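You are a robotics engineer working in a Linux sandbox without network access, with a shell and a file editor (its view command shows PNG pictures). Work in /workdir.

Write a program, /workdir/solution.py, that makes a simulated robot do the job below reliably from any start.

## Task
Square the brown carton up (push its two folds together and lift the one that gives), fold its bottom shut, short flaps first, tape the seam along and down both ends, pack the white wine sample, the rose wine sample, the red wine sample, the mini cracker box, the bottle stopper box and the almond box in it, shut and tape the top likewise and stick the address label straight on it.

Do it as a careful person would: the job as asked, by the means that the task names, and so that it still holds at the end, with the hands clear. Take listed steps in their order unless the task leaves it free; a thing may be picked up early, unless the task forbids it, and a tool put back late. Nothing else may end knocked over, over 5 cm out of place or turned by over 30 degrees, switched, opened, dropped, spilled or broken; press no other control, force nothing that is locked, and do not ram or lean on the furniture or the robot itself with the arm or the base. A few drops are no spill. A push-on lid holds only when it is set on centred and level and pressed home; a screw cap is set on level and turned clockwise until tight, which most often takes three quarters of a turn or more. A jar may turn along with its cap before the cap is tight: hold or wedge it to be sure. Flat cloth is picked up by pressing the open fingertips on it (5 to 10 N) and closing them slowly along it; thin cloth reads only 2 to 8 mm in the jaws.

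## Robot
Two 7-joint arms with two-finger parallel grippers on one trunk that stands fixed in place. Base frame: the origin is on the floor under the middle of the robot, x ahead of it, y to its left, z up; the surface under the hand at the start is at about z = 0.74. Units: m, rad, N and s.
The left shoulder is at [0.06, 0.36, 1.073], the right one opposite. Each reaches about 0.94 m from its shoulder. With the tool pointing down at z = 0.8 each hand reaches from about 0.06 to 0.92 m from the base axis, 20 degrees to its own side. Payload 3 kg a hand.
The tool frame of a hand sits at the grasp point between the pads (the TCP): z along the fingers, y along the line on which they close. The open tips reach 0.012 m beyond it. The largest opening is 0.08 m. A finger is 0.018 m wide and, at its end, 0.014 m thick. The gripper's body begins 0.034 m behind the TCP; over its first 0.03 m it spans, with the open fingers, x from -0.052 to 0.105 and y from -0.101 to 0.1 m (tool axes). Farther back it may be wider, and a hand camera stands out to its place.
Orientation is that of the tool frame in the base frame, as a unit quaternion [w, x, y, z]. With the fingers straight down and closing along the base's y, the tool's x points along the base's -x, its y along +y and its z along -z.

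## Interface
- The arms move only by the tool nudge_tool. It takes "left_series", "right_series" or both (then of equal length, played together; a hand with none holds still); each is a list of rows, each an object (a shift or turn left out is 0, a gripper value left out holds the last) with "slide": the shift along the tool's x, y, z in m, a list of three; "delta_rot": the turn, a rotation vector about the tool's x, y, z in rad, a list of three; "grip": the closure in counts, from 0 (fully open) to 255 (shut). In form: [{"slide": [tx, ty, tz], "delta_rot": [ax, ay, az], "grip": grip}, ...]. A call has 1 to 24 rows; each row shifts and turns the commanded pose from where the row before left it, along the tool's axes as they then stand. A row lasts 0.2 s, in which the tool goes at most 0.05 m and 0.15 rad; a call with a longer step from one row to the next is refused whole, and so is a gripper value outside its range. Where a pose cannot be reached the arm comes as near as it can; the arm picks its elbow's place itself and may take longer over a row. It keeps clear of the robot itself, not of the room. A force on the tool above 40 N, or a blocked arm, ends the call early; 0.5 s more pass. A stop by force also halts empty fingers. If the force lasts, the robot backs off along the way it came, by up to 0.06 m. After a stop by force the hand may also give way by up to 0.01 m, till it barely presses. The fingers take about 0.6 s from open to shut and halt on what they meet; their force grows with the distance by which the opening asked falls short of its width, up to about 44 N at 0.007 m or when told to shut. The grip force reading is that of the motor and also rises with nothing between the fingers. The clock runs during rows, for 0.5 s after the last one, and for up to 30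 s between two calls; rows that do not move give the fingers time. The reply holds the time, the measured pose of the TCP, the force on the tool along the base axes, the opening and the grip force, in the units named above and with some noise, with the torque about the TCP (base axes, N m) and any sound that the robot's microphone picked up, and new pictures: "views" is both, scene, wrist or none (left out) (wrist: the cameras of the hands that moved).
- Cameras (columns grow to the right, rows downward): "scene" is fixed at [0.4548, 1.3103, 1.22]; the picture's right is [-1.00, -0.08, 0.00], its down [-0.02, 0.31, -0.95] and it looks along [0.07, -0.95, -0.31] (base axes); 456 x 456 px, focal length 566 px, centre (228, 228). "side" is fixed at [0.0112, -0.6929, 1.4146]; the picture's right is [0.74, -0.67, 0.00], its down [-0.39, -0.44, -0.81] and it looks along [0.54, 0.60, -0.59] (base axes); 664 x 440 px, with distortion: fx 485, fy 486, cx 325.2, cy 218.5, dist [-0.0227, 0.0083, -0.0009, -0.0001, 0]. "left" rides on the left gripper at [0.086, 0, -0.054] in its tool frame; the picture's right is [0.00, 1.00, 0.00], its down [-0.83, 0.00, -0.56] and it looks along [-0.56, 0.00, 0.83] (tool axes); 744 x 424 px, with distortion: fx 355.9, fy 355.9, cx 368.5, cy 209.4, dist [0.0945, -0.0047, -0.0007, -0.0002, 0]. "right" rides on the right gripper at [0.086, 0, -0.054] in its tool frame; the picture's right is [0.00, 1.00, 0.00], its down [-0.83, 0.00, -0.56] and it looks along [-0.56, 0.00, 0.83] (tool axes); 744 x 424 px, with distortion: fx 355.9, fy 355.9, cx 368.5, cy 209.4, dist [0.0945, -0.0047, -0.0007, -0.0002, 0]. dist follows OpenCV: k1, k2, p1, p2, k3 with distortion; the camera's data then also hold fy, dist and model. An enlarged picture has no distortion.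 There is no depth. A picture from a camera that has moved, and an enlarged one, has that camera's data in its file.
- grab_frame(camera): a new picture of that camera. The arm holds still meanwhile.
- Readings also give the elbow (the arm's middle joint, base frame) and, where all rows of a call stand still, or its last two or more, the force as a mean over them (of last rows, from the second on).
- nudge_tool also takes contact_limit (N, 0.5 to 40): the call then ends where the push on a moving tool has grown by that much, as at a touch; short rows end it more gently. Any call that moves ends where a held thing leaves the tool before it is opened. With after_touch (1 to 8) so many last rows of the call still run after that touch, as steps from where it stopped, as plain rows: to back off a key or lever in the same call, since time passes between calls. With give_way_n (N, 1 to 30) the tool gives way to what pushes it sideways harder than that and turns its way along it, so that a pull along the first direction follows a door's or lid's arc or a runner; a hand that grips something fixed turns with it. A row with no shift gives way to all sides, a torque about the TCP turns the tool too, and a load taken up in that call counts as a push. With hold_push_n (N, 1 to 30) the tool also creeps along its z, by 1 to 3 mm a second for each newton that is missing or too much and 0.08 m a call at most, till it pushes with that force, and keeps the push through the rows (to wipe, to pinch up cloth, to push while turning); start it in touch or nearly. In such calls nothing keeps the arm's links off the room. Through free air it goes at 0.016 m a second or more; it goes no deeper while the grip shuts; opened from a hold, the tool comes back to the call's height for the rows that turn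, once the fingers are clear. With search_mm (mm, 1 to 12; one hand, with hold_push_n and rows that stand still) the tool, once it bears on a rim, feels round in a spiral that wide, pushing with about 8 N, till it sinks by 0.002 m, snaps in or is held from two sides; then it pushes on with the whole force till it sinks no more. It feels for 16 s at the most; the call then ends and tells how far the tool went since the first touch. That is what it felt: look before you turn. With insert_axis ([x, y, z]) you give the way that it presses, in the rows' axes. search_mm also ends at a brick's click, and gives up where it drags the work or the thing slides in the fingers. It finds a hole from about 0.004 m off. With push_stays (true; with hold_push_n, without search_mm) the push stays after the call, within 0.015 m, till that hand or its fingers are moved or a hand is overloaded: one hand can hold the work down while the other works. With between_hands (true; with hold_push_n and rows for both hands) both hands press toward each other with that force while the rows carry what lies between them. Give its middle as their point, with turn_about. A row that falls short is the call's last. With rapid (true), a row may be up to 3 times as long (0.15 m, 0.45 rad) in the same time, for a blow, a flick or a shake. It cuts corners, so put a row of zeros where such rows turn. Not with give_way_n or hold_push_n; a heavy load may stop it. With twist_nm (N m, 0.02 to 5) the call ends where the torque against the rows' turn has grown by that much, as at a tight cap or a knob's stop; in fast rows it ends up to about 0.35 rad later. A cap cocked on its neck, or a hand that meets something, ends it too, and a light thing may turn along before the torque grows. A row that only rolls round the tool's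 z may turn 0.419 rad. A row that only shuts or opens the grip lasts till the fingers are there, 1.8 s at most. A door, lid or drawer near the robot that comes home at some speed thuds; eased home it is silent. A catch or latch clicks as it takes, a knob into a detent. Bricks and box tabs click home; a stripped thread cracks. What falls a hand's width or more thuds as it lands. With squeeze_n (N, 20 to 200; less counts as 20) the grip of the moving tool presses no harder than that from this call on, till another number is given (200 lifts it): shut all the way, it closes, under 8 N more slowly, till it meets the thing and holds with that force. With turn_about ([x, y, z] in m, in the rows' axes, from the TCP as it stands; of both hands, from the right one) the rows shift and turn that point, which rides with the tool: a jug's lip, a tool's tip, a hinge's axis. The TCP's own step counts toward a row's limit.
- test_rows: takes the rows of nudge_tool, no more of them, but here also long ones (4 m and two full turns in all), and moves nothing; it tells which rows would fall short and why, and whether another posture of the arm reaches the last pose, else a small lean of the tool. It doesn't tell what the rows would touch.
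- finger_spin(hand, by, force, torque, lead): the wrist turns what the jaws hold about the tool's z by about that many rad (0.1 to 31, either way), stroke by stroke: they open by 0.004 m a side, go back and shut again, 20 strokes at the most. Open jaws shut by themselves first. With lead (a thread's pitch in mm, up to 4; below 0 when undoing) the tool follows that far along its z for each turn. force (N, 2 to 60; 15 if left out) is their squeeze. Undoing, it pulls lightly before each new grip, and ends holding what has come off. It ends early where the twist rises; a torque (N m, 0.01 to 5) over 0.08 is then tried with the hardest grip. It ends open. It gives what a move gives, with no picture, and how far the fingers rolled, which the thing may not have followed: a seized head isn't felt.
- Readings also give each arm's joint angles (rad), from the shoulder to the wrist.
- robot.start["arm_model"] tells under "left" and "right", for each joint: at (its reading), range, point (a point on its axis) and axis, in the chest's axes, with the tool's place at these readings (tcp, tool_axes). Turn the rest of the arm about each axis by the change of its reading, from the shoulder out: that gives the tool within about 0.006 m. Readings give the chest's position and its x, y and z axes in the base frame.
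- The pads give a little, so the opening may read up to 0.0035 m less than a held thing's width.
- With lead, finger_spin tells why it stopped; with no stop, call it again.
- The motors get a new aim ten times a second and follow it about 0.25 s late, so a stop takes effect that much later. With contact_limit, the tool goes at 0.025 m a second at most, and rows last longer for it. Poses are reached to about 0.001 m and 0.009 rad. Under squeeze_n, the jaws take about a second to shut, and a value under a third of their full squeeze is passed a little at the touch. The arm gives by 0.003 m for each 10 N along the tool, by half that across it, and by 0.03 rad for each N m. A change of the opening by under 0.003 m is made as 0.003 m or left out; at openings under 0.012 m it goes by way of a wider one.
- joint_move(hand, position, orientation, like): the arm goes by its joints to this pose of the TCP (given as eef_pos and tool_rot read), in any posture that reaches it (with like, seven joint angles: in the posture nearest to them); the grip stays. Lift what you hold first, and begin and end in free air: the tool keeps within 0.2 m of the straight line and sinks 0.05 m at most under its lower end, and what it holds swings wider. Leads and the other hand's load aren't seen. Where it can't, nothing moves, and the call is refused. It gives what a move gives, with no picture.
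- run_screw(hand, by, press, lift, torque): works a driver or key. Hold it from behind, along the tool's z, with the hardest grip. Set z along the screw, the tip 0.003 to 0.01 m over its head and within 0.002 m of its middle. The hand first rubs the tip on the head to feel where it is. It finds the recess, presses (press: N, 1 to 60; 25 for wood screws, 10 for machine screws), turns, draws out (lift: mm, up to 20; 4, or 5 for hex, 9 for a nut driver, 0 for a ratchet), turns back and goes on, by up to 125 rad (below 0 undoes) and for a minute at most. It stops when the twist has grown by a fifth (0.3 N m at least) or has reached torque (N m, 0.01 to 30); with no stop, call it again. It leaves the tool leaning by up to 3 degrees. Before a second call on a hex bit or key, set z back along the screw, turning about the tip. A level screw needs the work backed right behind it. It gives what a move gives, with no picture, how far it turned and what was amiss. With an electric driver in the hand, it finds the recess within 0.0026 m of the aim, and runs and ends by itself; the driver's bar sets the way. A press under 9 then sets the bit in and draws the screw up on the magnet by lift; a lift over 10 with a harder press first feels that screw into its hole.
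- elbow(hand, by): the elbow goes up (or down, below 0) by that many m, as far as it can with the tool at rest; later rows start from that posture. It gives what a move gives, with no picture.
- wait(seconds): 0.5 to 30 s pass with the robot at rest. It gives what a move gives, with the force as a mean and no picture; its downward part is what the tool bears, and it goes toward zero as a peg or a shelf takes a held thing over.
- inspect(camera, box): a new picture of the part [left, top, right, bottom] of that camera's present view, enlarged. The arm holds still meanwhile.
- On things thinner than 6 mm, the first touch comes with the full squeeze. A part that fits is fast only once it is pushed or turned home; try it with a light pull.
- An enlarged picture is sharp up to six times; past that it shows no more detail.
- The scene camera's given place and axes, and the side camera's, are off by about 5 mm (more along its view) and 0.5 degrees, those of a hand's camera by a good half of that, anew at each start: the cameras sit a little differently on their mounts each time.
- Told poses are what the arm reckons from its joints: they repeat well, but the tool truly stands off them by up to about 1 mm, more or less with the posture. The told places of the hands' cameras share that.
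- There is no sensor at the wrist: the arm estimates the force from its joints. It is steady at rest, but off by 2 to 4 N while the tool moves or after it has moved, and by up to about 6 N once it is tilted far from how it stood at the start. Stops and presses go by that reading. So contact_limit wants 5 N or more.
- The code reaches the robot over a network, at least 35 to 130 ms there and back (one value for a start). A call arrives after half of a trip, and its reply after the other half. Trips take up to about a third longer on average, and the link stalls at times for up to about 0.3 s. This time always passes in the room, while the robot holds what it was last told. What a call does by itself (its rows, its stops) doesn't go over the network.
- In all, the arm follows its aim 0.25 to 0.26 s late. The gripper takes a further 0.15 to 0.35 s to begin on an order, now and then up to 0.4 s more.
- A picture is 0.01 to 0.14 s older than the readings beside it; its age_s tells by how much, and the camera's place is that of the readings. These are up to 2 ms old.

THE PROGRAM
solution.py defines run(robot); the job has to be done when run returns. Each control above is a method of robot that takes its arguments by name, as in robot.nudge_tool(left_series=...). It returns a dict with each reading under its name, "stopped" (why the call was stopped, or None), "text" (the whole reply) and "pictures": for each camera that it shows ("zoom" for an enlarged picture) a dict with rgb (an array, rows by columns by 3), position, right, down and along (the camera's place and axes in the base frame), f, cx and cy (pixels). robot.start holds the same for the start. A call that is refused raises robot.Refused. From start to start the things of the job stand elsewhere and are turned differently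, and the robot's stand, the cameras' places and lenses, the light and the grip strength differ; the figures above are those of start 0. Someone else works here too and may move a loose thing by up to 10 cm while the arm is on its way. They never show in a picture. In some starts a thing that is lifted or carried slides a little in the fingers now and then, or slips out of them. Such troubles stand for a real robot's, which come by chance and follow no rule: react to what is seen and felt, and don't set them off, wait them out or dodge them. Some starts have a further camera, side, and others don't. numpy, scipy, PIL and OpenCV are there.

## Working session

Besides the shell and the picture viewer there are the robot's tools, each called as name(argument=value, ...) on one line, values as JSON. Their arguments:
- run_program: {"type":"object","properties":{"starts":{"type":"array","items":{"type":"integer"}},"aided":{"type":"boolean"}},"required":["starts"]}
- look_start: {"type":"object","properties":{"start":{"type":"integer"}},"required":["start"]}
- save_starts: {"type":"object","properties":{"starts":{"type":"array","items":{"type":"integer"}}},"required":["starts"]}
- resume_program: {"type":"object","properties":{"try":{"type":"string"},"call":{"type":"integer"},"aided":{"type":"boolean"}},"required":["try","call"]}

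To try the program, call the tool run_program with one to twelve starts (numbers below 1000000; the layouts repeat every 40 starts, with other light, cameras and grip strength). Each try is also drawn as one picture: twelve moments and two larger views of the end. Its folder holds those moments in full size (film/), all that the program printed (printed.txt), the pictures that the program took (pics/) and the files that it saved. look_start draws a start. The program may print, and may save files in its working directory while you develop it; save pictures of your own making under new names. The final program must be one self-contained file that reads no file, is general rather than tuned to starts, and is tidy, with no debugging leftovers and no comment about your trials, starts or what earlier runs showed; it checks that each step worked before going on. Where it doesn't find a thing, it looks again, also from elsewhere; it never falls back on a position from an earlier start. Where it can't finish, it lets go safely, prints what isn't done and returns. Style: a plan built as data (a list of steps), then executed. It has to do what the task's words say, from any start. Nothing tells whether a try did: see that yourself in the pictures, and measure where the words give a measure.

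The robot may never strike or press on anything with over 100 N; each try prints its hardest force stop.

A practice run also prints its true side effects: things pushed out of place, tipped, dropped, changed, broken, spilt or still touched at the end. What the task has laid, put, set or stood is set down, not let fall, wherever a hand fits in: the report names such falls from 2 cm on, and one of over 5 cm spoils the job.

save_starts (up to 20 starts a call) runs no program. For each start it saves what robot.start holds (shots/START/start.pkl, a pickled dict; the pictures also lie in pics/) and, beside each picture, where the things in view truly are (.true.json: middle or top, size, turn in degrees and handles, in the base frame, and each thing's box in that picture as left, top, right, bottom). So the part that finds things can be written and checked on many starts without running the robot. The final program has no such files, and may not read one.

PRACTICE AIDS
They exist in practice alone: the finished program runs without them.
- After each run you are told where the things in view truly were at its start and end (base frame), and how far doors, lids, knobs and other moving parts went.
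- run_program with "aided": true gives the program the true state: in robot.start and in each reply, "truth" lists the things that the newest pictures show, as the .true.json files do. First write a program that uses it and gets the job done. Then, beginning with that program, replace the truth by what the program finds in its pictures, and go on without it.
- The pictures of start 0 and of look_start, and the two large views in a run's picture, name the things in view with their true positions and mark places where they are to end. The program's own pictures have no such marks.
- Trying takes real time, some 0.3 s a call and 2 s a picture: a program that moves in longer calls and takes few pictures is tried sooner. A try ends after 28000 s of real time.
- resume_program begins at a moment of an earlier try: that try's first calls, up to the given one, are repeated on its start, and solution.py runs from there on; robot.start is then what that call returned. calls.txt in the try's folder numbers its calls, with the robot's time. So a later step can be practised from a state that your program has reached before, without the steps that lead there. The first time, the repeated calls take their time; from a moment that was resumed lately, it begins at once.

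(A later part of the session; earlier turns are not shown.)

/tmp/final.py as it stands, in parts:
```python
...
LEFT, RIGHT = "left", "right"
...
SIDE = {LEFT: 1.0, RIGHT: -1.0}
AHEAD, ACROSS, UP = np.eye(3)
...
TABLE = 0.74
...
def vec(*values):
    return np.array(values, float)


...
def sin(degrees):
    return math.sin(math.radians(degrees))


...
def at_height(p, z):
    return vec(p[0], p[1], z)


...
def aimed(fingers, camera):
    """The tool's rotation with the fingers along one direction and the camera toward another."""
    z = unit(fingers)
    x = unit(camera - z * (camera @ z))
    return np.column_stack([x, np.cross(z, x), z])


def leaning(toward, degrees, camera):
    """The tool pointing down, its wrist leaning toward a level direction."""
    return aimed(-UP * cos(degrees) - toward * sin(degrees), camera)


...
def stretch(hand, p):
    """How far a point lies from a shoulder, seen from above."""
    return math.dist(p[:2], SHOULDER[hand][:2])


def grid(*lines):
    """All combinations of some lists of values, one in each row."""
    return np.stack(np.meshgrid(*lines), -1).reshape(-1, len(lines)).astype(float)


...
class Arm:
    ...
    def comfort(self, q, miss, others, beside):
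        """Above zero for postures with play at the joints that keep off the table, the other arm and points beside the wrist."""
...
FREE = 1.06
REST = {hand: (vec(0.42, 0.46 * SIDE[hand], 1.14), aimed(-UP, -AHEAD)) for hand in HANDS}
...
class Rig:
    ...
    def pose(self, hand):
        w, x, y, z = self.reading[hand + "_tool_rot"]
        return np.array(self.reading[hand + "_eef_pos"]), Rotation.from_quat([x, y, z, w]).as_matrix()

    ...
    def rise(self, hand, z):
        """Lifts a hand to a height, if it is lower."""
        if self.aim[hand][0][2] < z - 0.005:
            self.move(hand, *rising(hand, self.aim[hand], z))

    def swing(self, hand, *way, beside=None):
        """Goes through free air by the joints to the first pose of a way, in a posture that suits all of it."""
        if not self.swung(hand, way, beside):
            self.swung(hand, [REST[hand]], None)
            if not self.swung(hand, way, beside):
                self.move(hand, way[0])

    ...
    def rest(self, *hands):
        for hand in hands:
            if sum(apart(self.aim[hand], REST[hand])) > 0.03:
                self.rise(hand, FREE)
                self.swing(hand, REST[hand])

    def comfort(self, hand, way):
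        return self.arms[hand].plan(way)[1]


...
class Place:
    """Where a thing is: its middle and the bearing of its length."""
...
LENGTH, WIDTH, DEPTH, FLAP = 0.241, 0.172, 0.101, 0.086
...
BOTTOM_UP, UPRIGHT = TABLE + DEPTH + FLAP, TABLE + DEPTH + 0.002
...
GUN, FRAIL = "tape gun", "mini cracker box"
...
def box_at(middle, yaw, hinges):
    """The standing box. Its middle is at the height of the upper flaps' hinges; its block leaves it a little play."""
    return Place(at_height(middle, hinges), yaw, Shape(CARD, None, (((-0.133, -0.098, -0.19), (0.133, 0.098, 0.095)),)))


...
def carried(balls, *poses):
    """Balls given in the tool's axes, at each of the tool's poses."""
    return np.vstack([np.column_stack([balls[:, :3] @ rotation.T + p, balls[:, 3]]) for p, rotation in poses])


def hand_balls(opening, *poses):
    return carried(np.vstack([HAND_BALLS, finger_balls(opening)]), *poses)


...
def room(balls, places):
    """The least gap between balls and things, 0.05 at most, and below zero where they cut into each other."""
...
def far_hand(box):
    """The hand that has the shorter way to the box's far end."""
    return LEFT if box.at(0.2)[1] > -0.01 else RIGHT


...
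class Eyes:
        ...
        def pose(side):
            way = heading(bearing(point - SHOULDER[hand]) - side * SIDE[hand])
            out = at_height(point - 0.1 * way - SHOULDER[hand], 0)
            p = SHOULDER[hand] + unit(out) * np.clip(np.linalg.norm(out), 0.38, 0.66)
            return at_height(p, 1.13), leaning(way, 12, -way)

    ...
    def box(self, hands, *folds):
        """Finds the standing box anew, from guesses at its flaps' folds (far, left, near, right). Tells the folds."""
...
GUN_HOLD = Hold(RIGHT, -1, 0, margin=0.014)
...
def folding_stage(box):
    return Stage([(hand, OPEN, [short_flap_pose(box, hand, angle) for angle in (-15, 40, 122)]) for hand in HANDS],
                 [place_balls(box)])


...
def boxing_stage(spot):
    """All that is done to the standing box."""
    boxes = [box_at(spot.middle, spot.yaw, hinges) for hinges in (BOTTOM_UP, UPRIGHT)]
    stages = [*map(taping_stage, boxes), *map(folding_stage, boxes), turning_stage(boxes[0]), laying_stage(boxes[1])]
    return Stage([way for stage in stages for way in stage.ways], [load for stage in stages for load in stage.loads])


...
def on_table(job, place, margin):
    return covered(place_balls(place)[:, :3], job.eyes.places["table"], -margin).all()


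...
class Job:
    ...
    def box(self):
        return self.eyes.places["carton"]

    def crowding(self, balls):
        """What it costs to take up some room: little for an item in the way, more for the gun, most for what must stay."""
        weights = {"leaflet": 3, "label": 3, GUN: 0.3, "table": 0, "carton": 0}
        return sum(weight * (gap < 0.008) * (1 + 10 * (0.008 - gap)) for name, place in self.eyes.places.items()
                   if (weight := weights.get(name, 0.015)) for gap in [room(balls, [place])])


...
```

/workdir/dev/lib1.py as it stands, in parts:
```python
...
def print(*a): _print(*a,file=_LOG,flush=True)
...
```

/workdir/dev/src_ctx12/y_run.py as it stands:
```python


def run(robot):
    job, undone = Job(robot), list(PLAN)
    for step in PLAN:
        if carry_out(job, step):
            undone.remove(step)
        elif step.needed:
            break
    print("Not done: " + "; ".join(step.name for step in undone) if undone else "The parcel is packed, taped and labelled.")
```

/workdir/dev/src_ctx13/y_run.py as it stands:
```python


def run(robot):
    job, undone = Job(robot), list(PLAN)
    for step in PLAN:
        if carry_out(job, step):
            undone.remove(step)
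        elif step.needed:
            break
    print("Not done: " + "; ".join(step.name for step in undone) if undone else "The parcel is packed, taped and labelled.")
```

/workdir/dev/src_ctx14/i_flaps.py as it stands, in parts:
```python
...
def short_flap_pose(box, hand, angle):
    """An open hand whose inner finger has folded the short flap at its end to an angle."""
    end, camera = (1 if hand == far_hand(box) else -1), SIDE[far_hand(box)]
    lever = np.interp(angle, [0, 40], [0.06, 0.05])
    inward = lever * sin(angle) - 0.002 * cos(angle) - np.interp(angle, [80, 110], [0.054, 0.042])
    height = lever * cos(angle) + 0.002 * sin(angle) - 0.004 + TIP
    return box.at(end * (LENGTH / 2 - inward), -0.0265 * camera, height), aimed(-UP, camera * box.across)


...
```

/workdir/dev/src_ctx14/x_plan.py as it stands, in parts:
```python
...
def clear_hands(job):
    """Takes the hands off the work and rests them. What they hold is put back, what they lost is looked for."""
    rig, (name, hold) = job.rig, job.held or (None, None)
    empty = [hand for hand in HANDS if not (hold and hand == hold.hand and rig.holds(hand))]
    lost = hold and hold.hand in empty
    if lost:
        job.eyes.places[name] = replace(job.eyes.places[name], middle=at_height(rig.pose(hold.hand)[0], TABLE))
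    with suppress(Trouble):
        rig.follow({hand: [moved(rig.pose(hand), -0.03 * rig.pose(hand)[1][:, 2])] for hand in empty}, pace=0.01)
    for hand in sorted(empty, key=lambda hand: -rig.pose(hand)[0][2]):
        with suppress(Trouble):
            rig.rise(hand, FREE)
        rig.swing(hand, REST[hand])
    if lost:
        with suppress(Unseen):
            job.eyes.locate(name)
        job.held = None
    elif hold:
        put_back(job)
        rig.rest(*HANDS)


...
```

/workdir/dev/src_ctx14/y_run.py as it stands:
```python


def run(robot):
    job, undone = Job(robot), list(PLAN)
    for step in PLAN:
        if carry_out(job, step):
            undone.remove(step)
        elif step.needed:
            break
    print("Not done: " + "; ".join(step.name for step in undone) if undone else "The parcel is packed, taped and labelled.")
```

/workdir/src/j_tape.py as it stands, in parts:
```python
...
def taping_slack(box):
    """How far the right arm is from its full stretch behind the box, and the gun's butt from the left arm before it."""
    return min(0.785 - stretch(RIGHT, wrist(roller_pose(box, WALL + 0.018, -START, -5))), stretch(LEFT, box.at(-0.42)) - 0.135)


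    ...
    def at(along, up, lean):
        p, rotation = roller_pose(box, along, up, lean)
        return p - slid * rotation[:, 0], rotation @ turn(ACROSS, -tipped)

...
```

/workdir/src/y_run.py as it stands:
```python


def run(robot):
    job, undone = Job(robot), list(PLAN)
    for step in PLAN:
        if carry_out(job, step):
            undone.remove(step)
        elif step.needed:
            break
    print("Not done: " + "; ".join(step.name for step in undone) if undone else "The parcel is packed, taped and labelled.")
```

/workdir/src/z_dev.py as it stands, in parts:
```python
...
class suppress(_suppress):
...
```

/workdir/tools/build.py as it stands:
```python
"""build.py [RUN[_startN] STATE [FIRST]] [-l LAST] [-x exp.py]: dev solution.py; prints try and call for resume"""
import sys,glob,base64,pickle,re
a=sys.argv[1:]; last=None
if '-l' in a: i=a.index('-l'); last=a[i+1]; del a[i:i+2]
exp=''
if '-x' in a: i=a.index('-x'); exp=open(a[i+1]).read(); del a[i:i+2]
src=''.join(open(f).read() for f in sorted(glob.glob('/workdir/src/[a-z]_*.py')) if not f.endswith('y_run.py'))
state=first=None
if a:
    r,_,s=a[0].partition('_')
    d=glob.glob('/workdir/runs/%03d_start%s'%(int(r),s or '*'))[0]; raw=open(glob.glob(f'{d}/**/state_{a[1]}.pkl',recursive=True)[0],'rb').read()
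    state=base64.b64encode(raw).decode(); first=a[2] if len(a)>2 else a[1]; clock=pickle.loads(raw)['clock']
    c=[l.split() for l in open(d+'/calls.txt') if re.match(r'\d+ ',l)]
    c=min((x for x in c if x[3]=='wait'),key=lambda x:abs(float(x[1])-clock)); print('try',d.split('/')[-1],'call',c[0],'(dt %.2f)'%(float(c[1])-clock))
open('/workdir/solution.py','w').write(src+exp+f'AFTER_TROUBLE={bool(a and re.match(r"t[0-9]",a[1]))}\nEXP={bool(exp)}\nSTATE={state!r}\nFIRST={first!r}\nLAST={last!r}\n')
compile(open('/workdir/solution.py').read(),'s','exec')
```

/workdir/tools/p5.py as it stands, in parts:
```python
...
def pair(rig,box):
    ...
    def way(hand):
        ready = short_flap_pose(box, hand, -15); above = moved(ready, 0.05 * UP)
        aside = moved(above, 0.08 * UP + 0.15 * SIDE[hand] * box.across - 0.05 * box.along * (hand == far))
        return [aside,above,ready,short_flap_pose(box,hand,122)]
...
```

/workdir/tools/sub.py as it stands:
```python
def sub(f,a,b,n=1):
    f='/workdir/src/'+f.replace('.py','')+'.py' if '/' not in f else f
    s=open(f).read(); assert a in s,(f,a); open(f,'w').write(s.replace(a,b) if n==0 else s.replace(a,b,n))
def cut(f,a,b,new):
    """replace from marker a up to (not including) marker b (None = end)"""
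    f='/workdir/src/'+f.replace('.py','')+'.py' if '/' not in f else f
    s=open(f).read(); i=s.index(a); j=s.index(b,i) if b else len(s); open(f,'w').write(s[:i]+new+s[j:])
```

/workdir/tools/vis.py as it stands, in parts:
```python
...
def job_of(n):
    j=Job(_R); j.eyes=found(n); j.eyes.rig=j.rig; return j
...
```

```bash
cd /workdir && cat runs/*/printed.txt runs/*/log.txt 2>/dev/null | grep -o "blocked ([^)]*)" | sort | uniq -c; for r in 008_start0 034_start7 043_start7 046_start7 072_start9; do grep -B2 -i -m1 "blocked" runs/$r/log.txt | cut -c1-200; done; for d in runs/100_* runs/102_* runs/105_*; do echo -n "$d "; awk '/^== /{s=$2} s=="fold2" && /0\.8[23][0-9]? *\] e/ && n<2 {n++; sub(/.* e /,""); sub(/w0.*/,""); printf "%s | ",$0}' $d/log.txt; echo; done | sed 's/runs.//; s/_start/ /; s/  */ /g' | cut -c1-200
```

```text
     10 blocked (arm near the robot's body)
      7 blocked (forearm on something outside)
      9 blocked (hand on something outside)
 41.5 r [ 0.4935 -0.0315  0.8985] err [ 0.7  0.1 -0.2] 0.003 F [-0.5, 1.8, 0.2] w 0.0 
  LOOK side [0.469, 0.19, 0.761] -84.0 9 {'bw': 153.0, 'lw': 27.0, 'rw': 27.0, 'btf': 0.0, 'ltf': 0.0, 'lbf': 0.0, 'bbf': 0.0}
 42.6 l [0.4543 0.3339 0.7987] err [ 0.6 -6.4  8.3] 0.142 F [-0.6, 3.8, -4.9] w 0.0  row 2 (left hand): the arm was blocked (hand on something outside); the command
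 79.0 l [0.612 0.228 1.142] jm [-1.48 -0.45  1.51  1.84  0.46  1.35  1.48] 
.82.4 l [0.731 0.027 0.993] e [ 0 -1  0] 0.01 F [-2 -1 -1] w0.080  
 84.4 l [0.706 0.029 0.994] e [48  1 84] 0.00 F [ 0 -1  0] w0.080  row 5 (left hand): the arm was blocked (hand on something o
.318.1 l [ 0.58  -0.007  0.845] e [0 0 0] 0.00 F [-1 -2 -1] w0.035  
.319.7 l [ 0.591 -0.006  0.815] e [-1  1  0] 0.01 F [-1  0 -2] w0.035  
 322.0 l [ 0.597 -0.006  0.827] e [ 5  1 57] 0.02 F [-1 -2 -3] w0.035  row 5 (left hand): the arm was blocked (forearm on somethin
.341.0 l [ 0.562 -0.006  1.   ] e [ 0  0 -1] 0.01 F [-1 -1  0] w0.059  
 343.4 l [ 0.821 -0.024  0.972] jm [ 0.38  0.99  0.16  0.91 -0.16  0.9  -1.12] 
 345.1 l [ 0.821 -0.024  0.808] e [0 0 6] 0.01 F [-2 -1 -1] w0.059  row 4 (left hand): the arm was blocked (hand on something o
.   find white wine sample 0.46 0.48 256 [ 0.3556  0.4013 35.9793]
    CMP white wine sample [0.363 0.399] 135 err [-1 -2] -0.2 
 865.2 l [0.366 0.395 0.816] e [-1 -1 13] 0.01 F [-1  1 -2] w0.058  row 3 (left hand): the arm was blocked (arm near the robot'
100 10 [ 0 -1 2] 0.01 F [1 0 5] | [1 0 2] 0.01 F [0 1 5] | 
100 11 [-1 1 1] 0.00 F [-2 1 4] | [ 1 -1 1] 0.01 F [-1 2 4] | 
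100 12 [-1 0 2] 0.01 F [-1 1 5] | [2 0 3] 0.00 F [2 1 4] | 
100 13 [0 1 2] 0.00 F [0 1 4] | [0 0 2] 0.01 F [2 1 6] | 
100 16 [0 0 3] 0.01 F [0 2 4] | [0 0 1] 0.00 F [1 0 5] | 
100 2 [-1 0 1] 0.01 F [0 1 4] | [1 0 3] 0.01 F [1 2 2] | 
100 25 [ 0 -1 1] 0.01 F [-1 0 4] | [ 1 -1 2] 0.01 F [ 0 -1 6] | 
100 5 [-1 0 2] 0.01 F [-3 -1 3] | [1 0 2] 0.00 F [3 1 4] | 
100 6 [-1 0 1] 0.00 F [-2 1 4] | [0 0 2] 0.01 F [1 1 7] | 
100 68 [-1 0 3] 0.01 F [ 1 -1 6] | [1 0 1] 0.01 F [-1 2 4] | 
102 100 [ 0 -1 3] 0.00 F [ 0 -1 6] | [1 0 3] 0.01 F [-1 0 5] | 
102 102 [0 1 1] 0.01 F [-1 0 4] | [1 0 2] 0.01 F [ 1 -2 3] | 
102 80 [0 1 2] 0.01 F [-2 2 4] | [1 0 1] 0.01 F [-2 0 4] | 
102 81 [0 0 1] 0.00 F [-1 0 5] | [1 1 2] 0.01 F [-1 0 3] | 
102 83 [0 1 1] 0.01 F [0 0 8] | [0 0 2] 0.01 F [1 1 4] | 
102 84 [ 0 -1 0] 0.01 F [ 0 1 -2] | [-1 0 0] 0.01 F [-1 -2 -1] | 
102 87 [-1 0 1] 0.01 F [-1 1 5] | [1 0 2] 0.01 F [ 0 -1 1] | 
102 88 [-1 0 3] 0.01 F [ 0 -1 5] | [1 0 1] 0.01 F [2 0 3] | 
102 94 [-1 0 2] 0.01 F [ 0 -1 5] | [1 0 1] 0.01 F [0 4 5] | 
102 95 [0 0 1] 0.01 F [1 4 3] | [2 0 2] 0.01 F [-1 2 4] | 
102 97 [0 0 3] 0.01 F [1 3 5] | [1 0 2] 0.01 F [ 2 -2 5] | 
102 99 [0 1 1] 0.01 F [0 1 6] | [1 1 2] 0.01 F [2 1 5] | 
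105 101 [0 1 3] 0.01 F [-1 1 4] | [1 0 2] 0.01 F [1 0 4] | 
105 103 [-1 0 1] 0.01 F [0 2 5] | [2 0 2] 0.01 F [-2 2 3] | 
105 104 [-1 0 2] 0.01 F [ 4 -2 2] | [1 1 2] 0.01 F [ 0 -1 5] | 
105 105 [0 1 2] 0.00 F [-1 -1 6] | [1 0 2] 0.01 F [-1 0 4] | 
105 106 [0 0 1] 0.01 F [2 2 4] | [2 0 2] 0.01 F [1 4 4] | 
105 107 [0 0 2] 0.00 F [0 0 6] | [1 1 2] 0.01 F [0 1 4] | 
105 109 [0 1 3] 0.01 F [0 2 4] | [2 1 2] 0.01 F [-1 0 5] | 
105 3 [-1 0 2] 0.01 F [1 2 6] | [1 1 3] 0.01 F [-2 1 4] | 
105 88 [-1 0 2] 0.01 F [ 0 -2 4] | [2 1 2] 0.01 F [1 0 4] | 
105 89 [0 0 2] 0.01 F [1 0 5] | [2 0 1] 0.01 F [0 1 3] | 
105 92 [ 0 -1 2] 0.01 F [0 0 5] | [1 0 1] 0.01 F [-2 1 5] | 
105 98 [-1 1 2] 0.00 F [-2 -1 3] | [1 0 2] 0.01 F [0 0 5] | 
```

```bash
cd /workdir && cat > tools/p6.py <<'E'
__name__='x'
exec(open('/workdir/tools/p5.py').read())
for n in eval(sys.argv[1]):
    job=job_of(n); gun=job.eyes.places[GUN]; fetching = hand_balls(0.05, *GUN_HOLD.way(gun))
    spots = [box_at(p, p[2], BOTTOM_UP) for p in grid(np.arange(0.47, 0.62, 0.01), np.arange(-0.1, 0.27, 0.02), range(-15, 16, 5))]
    spots = [spot for spot in spots if on_table(job, spot, 0.005) and taping_slack(spot) > 0.012]
    balls = boxing_stage(Place(TABLE * UP, 0, spots[0].shape)).balls()
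    cost=lambda spot: abs(spot.middle[0] - 0.53) + 0.3 * abs(spot.middle[1] - 0.11) + 0.002 * abs(spot.yaw)+ 0.3 * (room(fetching, [spot]) < 0)
    B=[carried(balls, (at_height(p.middle, 0), p.axes)) for p in spots]
    costs=[job.crowding(b)+cost(p) for p,b in zip(spots,B)]
    print(n,'minx',min(s.middle[0] for s in spots),{k:(np.round(p.middle[:2],2).tolist(),round(p.yaw)) for k,p in job.eyes.places.items() if k in(GUN,'label','leaflet','table')})
    for i in np.argsort(costs)[:12]:
        s=spots[i]; u=box_at(s.middle,s.yaw,UPRIGHT)
        print('  %.2f %.2f %3d cost %.2f comf %.2f pair %.2f %.2f %.3f'%(*s.middle[:2],s.yaw,costs[i],boxing_stage(s).comfort(job.rig,-1),pair(job.rig,s)[0],*pair(job.rig,u)[::2]),[k[:4] for k,p in job.eyes.places.items() if k not in('table','carton') and room(B[i],[p])<.008],flush=True)
E
export OMP_NUM_THREADS=1 OPENBLAS_NUM_THREADS=1; python3 tools/p6.py "[20,21]" > /tmp/o1 2>&1 & python3 tools/p6.py "[25,27]" > /tmp/o2 2>&1; wait; cat /tmp/o1 /tmp/o2
```

```text
20 minx 0.53 {'table': ([0.77, -0.2], -11), 'tape gun': ([0.63, -0.38], -2), 'leaflet': ([0.9, -0.16], -8), 'label': ([0.51, -0.61], 0)}
  0.56 0.02  -5 cost 0.07 comf -4.95 pair -0.43 0.28 0.157 []
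  0.57 0.02   0 cost 0.07 comf 0.03 pair -0.82 0.24 0.145 []
  0.56 -0.02   0 cost 0.07 comf 0.00 pair 0.08 0.37 0.141 []
  0.55 -0.06   0 cost 0.07 comf -2.84 pair 0.45 0.45 0.153 []
  0.55 0.00 -10 cost 0.07 comf -9.05 pair 0.33 0.45 0.161 []
  0.56 0.00  -5 cost 0.07 comf -6.58 pair -0.75 0.33 0.147 []
  0.57 0.00   0 cost 0.07 comf -0.45 pair -8.27 0.02 0.146 []
  0.54 -0.04 -10 cost 0.08 comf -19.43 pair 0.45 0.45 0.156 []
  0.55 -0.04  -5 cost 0.08 comf -6.93 pair 0.45 0.45 0.152 []
  0.56 -0.04   0 cost 0.08 comf 0.00 pair 0.26 0.45 0.153 []
  0.54 -0.08  -5 cost 0.08 comf -9.22 pair 0.45 0.45 0.155 []
  0.55 -0.08   0 cost 0.08 comf -4.32 pair 0.45 0.45 0.152 []
21 minx 0.6000000000000001 {'table': ([0.86, 0.06], 2), 'tape gun': ([0.74, -0.23], 9), 'leaflet': ([0.99, 0.01], -11), 'label': ([0.68, -0.41], 0)}
  0.60 0.08   0 cost 0.08 comf 0.10 pair -10.02 0.14 0.167 []
  0.60 0.06   0 cost 0.09 comf -0.49 pair -8.78 -0.14 0.139 []
  0.60 0.04   0 cost 0.09 comf -1.79 pair -6.03 -8.56 0.118 []
  0.61 0.10  -5 cost 0.09 comf -0.15 pair -7.54 -0.24 0.128 []
  0.61 0.12  -5 cost 0.09 comf 0.16 pair -3.48 -0.02 0.154 []
  0.61 0.08  -5 cost 0.10 comf -1.44 pair -11.99 -0.77 0.079 []
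  0.61 0.04   0 cost 0.10 comf -2.97 pair -6.54 -6.90 0.115 []
  0.62 0.10  -5 cost 0.10 comf -1.61 pair -6.54 -3.80 0.087 []
  0.61 0.06  -5 cost 0.11 comf -2.39 pair -6.70 -11.52 0.151 []
  0.62 0.08  -5 cost 0.11 comf -2.52 pair -9.63 -8.56 0.146 []
  0.61 0.14 -10 cost 0.11 comf 0.24 pair -0.65 -0.07 0.136 []
  0.62 0.10 -10 cost 0.11 comf -1.85 pair -8.13 -12.83 0.125 []
25 minx 0.56 {'table': ([0.8, -0.2], -7), 'tape gun': ([0.58, -0.45], -7), 'leaflet': ([0.95, -0.21], -7), 'label': ([0.58, -0.61], -7)}
  0.58 0.10  -5 cost 0.08 comf 0.20 pair 0.17 0.45 0.166 ['whit']
  0.59 0.10   0 cost 0.08 comf 0.18 pair 0.15 0.42 0.157 ['whit']
  0.57 -0.04   0 cost 0.09 comf 0.02 pair 0.05 0.36 0.142 []
  0.59 0.08   0 cost 0.09 comf 0.12 pair -0.10 0.33 0.156 ['whit']
  0.58 0.08  -5 cost 0.09 comf 0.18 pair -0.00 0.37 0.168 ['whit']
  0.58 0.04   0 cost 0.09 comf 0.06 pair -0.99 0.24 0.154 ['whit']
  0.56 -0.06  -5 cost 0.09 comf -4.93 pair 0.44 0.45 0.154 []
  0.57 -0.06   0 cost 0.09 comf 0.00 pair 0.24 0.45 0.149 []
  0.59 0.12  -5 cost 0.09 comf 0.28 pair 0.08 0.38 0.162 ['whit']
  0.59 0.10  -5 cost 0.09 comf 0.23 pair -0.10 0.29 0.164 ['whit']
  0.58 0.06  -5 cost 0.09 comf 0.12 pair -0.72 0.24 0.168 ['whit']
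  0.59 0.06   0 cost 0.09 comf 0.11 pair -3.42 0.21 0.162 ['whit']
27 minx 0.53 {'table': ([0.78, -0.15], -14), 'tape gun': ([0.53, -0.38], -14), 'leaflet': ([0.92, -0.19], -14), 'label': ([0.51, -0.54], -14)}
  0.57 0.00   0 cost 0.07 comf -0.45 pair -8.27 0.02 0.146 []
  0.57 0.02  -5 cost 0.08 comf -2.93 pair -10.52 0.05 0.157 []
  0.58 0.02   0 cost 0.08 comf -0.37 pair -8.06 0.00 0.149 []
  0.56 -0.02  -5 cost 0.08 comf -6.66 pair 0.22 0.44 0.148 []
  0.57 -0.02   0 cost 0.08 comf 0.03 pair -1.81 0.24 0.145 []
  0.55 -0.06  -5 cost 0.08 comf -7.10 pair 0.45 0.45 0.156 []
  0.56 -0.06   0 cost 0.08 comf -1.01 pair 0.37 0.45 0.150 []
  0.54 -0.10  -5 cost 0.08 comf -10.32 pair 0.45 0.45 0.152 []
  0.55 -0.10   0 cost 0.08 comf -5.96 pair 0.45 0.45 0.153 []
  0.57 0.00  -5 cost 0.08 comf -4.30 pair -11.39 0.19 0.145 []
  0.56 0.00 -10 cost 0.08 comf -3.54 pair 0.19 0.42 0.159 []
  0.58 0.00   0 cost 0.08 comf -1.82 pair -7.06 -7.85 0.133 []
```

```bash
cd /workdir; cat src/a_geometry.py; grep -n "def hand_balls" -B22 -A6 src/*.py | cut -d- -f3- | cut -c1-160
```

```text
"""Square up a flat carton, tape its bottom, pack six things, tape its top and label it."""
import math
import re
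from contextlib import suppress
from dataclasses import dataclass, field, replace
from functools import cache, partial
from itertools import product

import cv2
import numpy as np
from scipy.ndimage import correlate1d, minimum_filter1d
from scipy.optimize import least_squares
from scipy.spatial.transform import Rotation

LEFT, RIGHT = "left", "right"
HANDS = (LEFT, RIGHT)
OTHER = {LEFT: RIGHT, RIGHT: LEFT}
SIDE = {LEFT: 1.0, RIGHT: -1.0}
AHEAD, ACROSS, UP = np.eye(3)
SHOULDER = {hand: np.array([0.06, 0.36 * SIDE[hand], 0]) for hand in HANDS}
TABLE = 0.74


class Trouble(Exception):
    """A step did not do what it should."""


class Unseen(Trouble):
    """A thing was not found from anywhere."""


# ---------------------------------------------------------------- geometry
# Angles are in degrees unless a name says otherwise. A pose is (position, rotation matrix).

def vec(*values):
    return np.array(values, float)


def unit(v):
    return v / (np.linalg.norm(v, axis=-1, keepdims=True) + 1e-12)


def sin(degrees):
    return math.sin(math.radians(degrees))


def cos(degrees):
    return math.cos(math.radians(degrees))


def heading(degrees):
    return vec(cos(degrees), sin(degrees), 0)


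def bearing(v):
    return math.degrees(math.atan2(v[1], v[0]))


def wrap(degrees, period=360):
    return (degrees + period / 2) % period - period / 2


def at_height(p, z):
    return vec(p[0], p[1], z)


def turn(axis, degrees):
    return Rotation.from_rotvec(unit(axis) * math.radians(degrees)).as_matrix()


def from_rotvec(v):
    return Rotation.from_rotvec(v).as_matrix()


def to_rotvec(matrix):
    return Rotation.from_matrix(matrix).as_rotvec()


def aimed(fingers, camera):
    """The tool's rotation with the fingers along one direction and the camera toward another."""
    z = unit(fingers)
    x = unit(camera - z * (camera @ z))
    return np.column_stack([x, np.cross(z, x), z])


def leaning(toward, degrees, camera):
    """The tool pointing down, its wrist leaning toward a level direction."""
    return aimed(-UP * cos(degrees) - toward * sin(degrees), camera)


def moved(pose, shift):
    return pose[0] + shift, pose[1]


def between(a, b, share):
    return a[0] + (b[0] - a[0]) * share, a[1] @ from_rotvec(to_rotvec(a[1].T @ b[1]) * share)


def apart(a, b):
    """The distance (m) and the angle (rad) between two poses."""
    return np.linalg.norm(a[0] - b[0]), np.linalg.norm(to_rotvec(a[1].T @ b[1]))


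def span(first, last, step):
    """Values after the first up to the last, at most a step apart."""
    return np.linspace(first, last, max(1, math.ceil(abs(last - first) / step - 1e-9)) + 1)[1:]


def in_steps(poses, pace, swing):
    """The poses after the first on a way, at most a pace (m) and a swing (rad) apart."""
    return [between(a, b, share) for a, b in zip(poses, poses[1:]) for distance, angle in [apart(a, b)]
            for share in span(0, 1, 1 / max(1, distance / pace, angle / swing))]


def wrist(pose):
    return pose[0] - 0.207 * pose[1][:, 2]


def stretch(hand, p):
    """How far a point lies from a shoulder, seen from above."""
    return math.dist(p[:2], SHOULDER[hand][:2])


def grid(*lines):
    """All combinations of some lists of values, one in each row."""
    return np.stack(np.meshgrid(*lines), -1).reshape(-1, len(lines)).astype(float)
MOVABLE = [GUN] + [item.name for item in ITEMS]


# ---------------------------------------------------------------- room
# What moves is filled with balls, each a row of x, y, z and radius.

HAND_BALLS = np.array(
    [(0, y, z, 0.023) for y in np.linspace(-0.082, 0.082, 9) for z in (-0.057, -0.09)]
    + [(0.0845, 0, -0.054, 0.02), (0.05, 0, -0.085, 0.015), (-0.036, 0, -0.052, 0.018), (0, -0.065, -0.118, 0.025)]
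    + [(0, 0, z, 0.046) for z in (-0.13, -0.17, -0.21, -0.25)])


def finger_balls(opening):
    return np.array([(0, side * (opening / 2 + out), z, 0.009) for side in (1, -1)
                     for out, z in ((0.007, 0.003), (0.009, -0.01), (0.013, -0.022), (0.017, -0.034))])


def carried(balls, *poses):
    """Balls given in the tool's axes, at each of the tool's poses."""
    return np.vstack([np.column_stack([balls[:, :3] @ rotation.T + p, balls[:, 3]]) for p, rotation in poses])


src/d_things.py:193:def hand_balls(opening, *poses):
    return carried(np.vstack([HAND_BALLS, finger_balls(opening)]), *poses)


@cache
def block_balls(least, most, step=0.025):
    """Points that fill a block."""
```

```bash
cd /workdir && cp -r src dev/src_run105 && python3 - <<'E'
exec(open('tools/sub.py').read())
sub('i_flaps','''    """An open hand whose inner finger has folded the short flap at its end to an angle."""
    end, camera = (1 if hand == far_hand(box) else -1), SIDE[far_hand(box)]
''','''    """An open hand whose inner finger has folded the short flap at its end to an angle.

    Where the box stands far out the wrists lean apart, so that one arm gets past the other.
    """
    far = far_hand(box)
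    lean = SIDE[hand] * np.interp(stretch(far, box.at(0.2)), [0.74, 0.78], [0, 7])
''')
sub('i_flaps','''    return box.at(end * (LENGTH / 2 - inward), -0.0265 * camera, height), aimed(-UP, camera * box.across)
''','''    along, across = (LENGTH / 2 - inward) * (1 if hand == far else -1), -0.0265 * SIDE[far] - 0.054 * sin(lean)
    return box.at(along, across, height), leaning(box.across, lean, SIDE[far] * box.across)
''')
E
cat > tools/p7.py <<'E'
__name__='x'
exec(open('/workdir/tools/p5.py').read())
j=job_of(3)
for x,y,yaw in [(.53,.16,0),(.57,.14,0),(.59,.12,-5),(.59,.12,-10),(.59,.1,0),(.61,.16,-10),(.613,.173,-11.5),(.61,.14,-10),(.61,.2,-15),(.61,.12,-5),(.63,.2,-15)]:
    print(x,y,yaw,'%.3f'%stretch(LEFT,box_at(vec(x,y,0),yaw,UPRIGHT).at(.2)),*['%.2f %.3f %.3f |'%pair(j.rig,box_at(vec(x,y,0),yaw,h)) for h in (BOTTOM_UP,UPRIGHT)], '%.2f'%folding_stage(box_at(vec(x,y,0),yaw,BOTTOM_UP)).comfort(j.rig,-9),'%.3f'%taping_slack(box_at(vec(x,y,0),yaw,BOTTOM_UP)))
E
python3 tools/build.py >/dev/null; OMP_NUM_THREADS=1 python3 tools/p7.py; cat tools/data.py | head -20
```

```text
0.53 0.16 0 0.699 0.45 0.200 0.152 | 0.45 0.205 0.155 | 0.45 0.051
0.57 0.14 0 0.743 0.45 0.198 0.157 | 0.45 0.195 0.153 | 0.45 0.022
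0.59 0.12 -5 0.773 0.32 0.195 0.176 | 0.45 0.191 0.161 | 0.45 0.035
0.59 0.12 -10 0.777 0.15 0.174 0.167 | 0.45 0.194 0.175 | 0.45 0.059
0.59 0.1 0 0.775 0.33 0.196 0.156 | 0.45 0.206 0.163 | 0.39 0.017
0.61 0.16 -10 0.783 -0.11 0.145 0.146 | 0.28 0.172 0.166 | 0.40 0.027
0.613 0.173 -11.5 0.783 -0.18 0.131 0.135 | 0.22 0.162 0.159 | 0.40 0.028
0.61 0.14 -10 0.789 -0.29 0.136 0.132 | 0.20 0.172 0.168 | 0.32 0.034
0.61 0.2 -15 0.773 -0.12 0.119 0.130 | 0.12 0.140 0.139 | 0.45 0.018
0.61 0.12 -5 0.792 -0.27 0.155 0.139 | 0.29 0.192 0.177 | 0.26 0.016
0.63 0.2 -15 0.792 -0.70 0.073 0.081 | -0.16 0.120 0.136 | 0.29 0.020
exec(open('/workdir/tools/env.py').read())
def load(name):
    d=pickle.load(open(name if isinstance(name,str) else f'/workdir/data/survey{name}.pkl','rb'))
    for s in d['shots']: s['pic']['rgb']=cv2.imdecode(s['pic']['rgb'],1)
    return d['shots'],d['truth']
def place(t,turn=0): return Place(vec(*t['centre']),t['yaw']+turn)
```

```bash
cd /workdir && python3 - <<'E'
exec(open('tools/sub.py').read())
sub('x_plan','''    for hand in sorted(empty, key=lambda hand: -rig.pose(hand)[0][2]):
        with suppress(Trouble):
            rig.rise(hand, FREE)
        rig.swing(hand, REST[hand])
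''','''    for hand in sorted(empty, key=lambda hand: -rig.pose(hand)[0][2]) * 2:  # one may have to wait for the other
        with suppress(Trouble):
            rig.rest(hand)
    for hand in empty:
        rig.swing(hand, REST[hand])
''')
E
python3 tools/build.py
```

```text
(no output)
```

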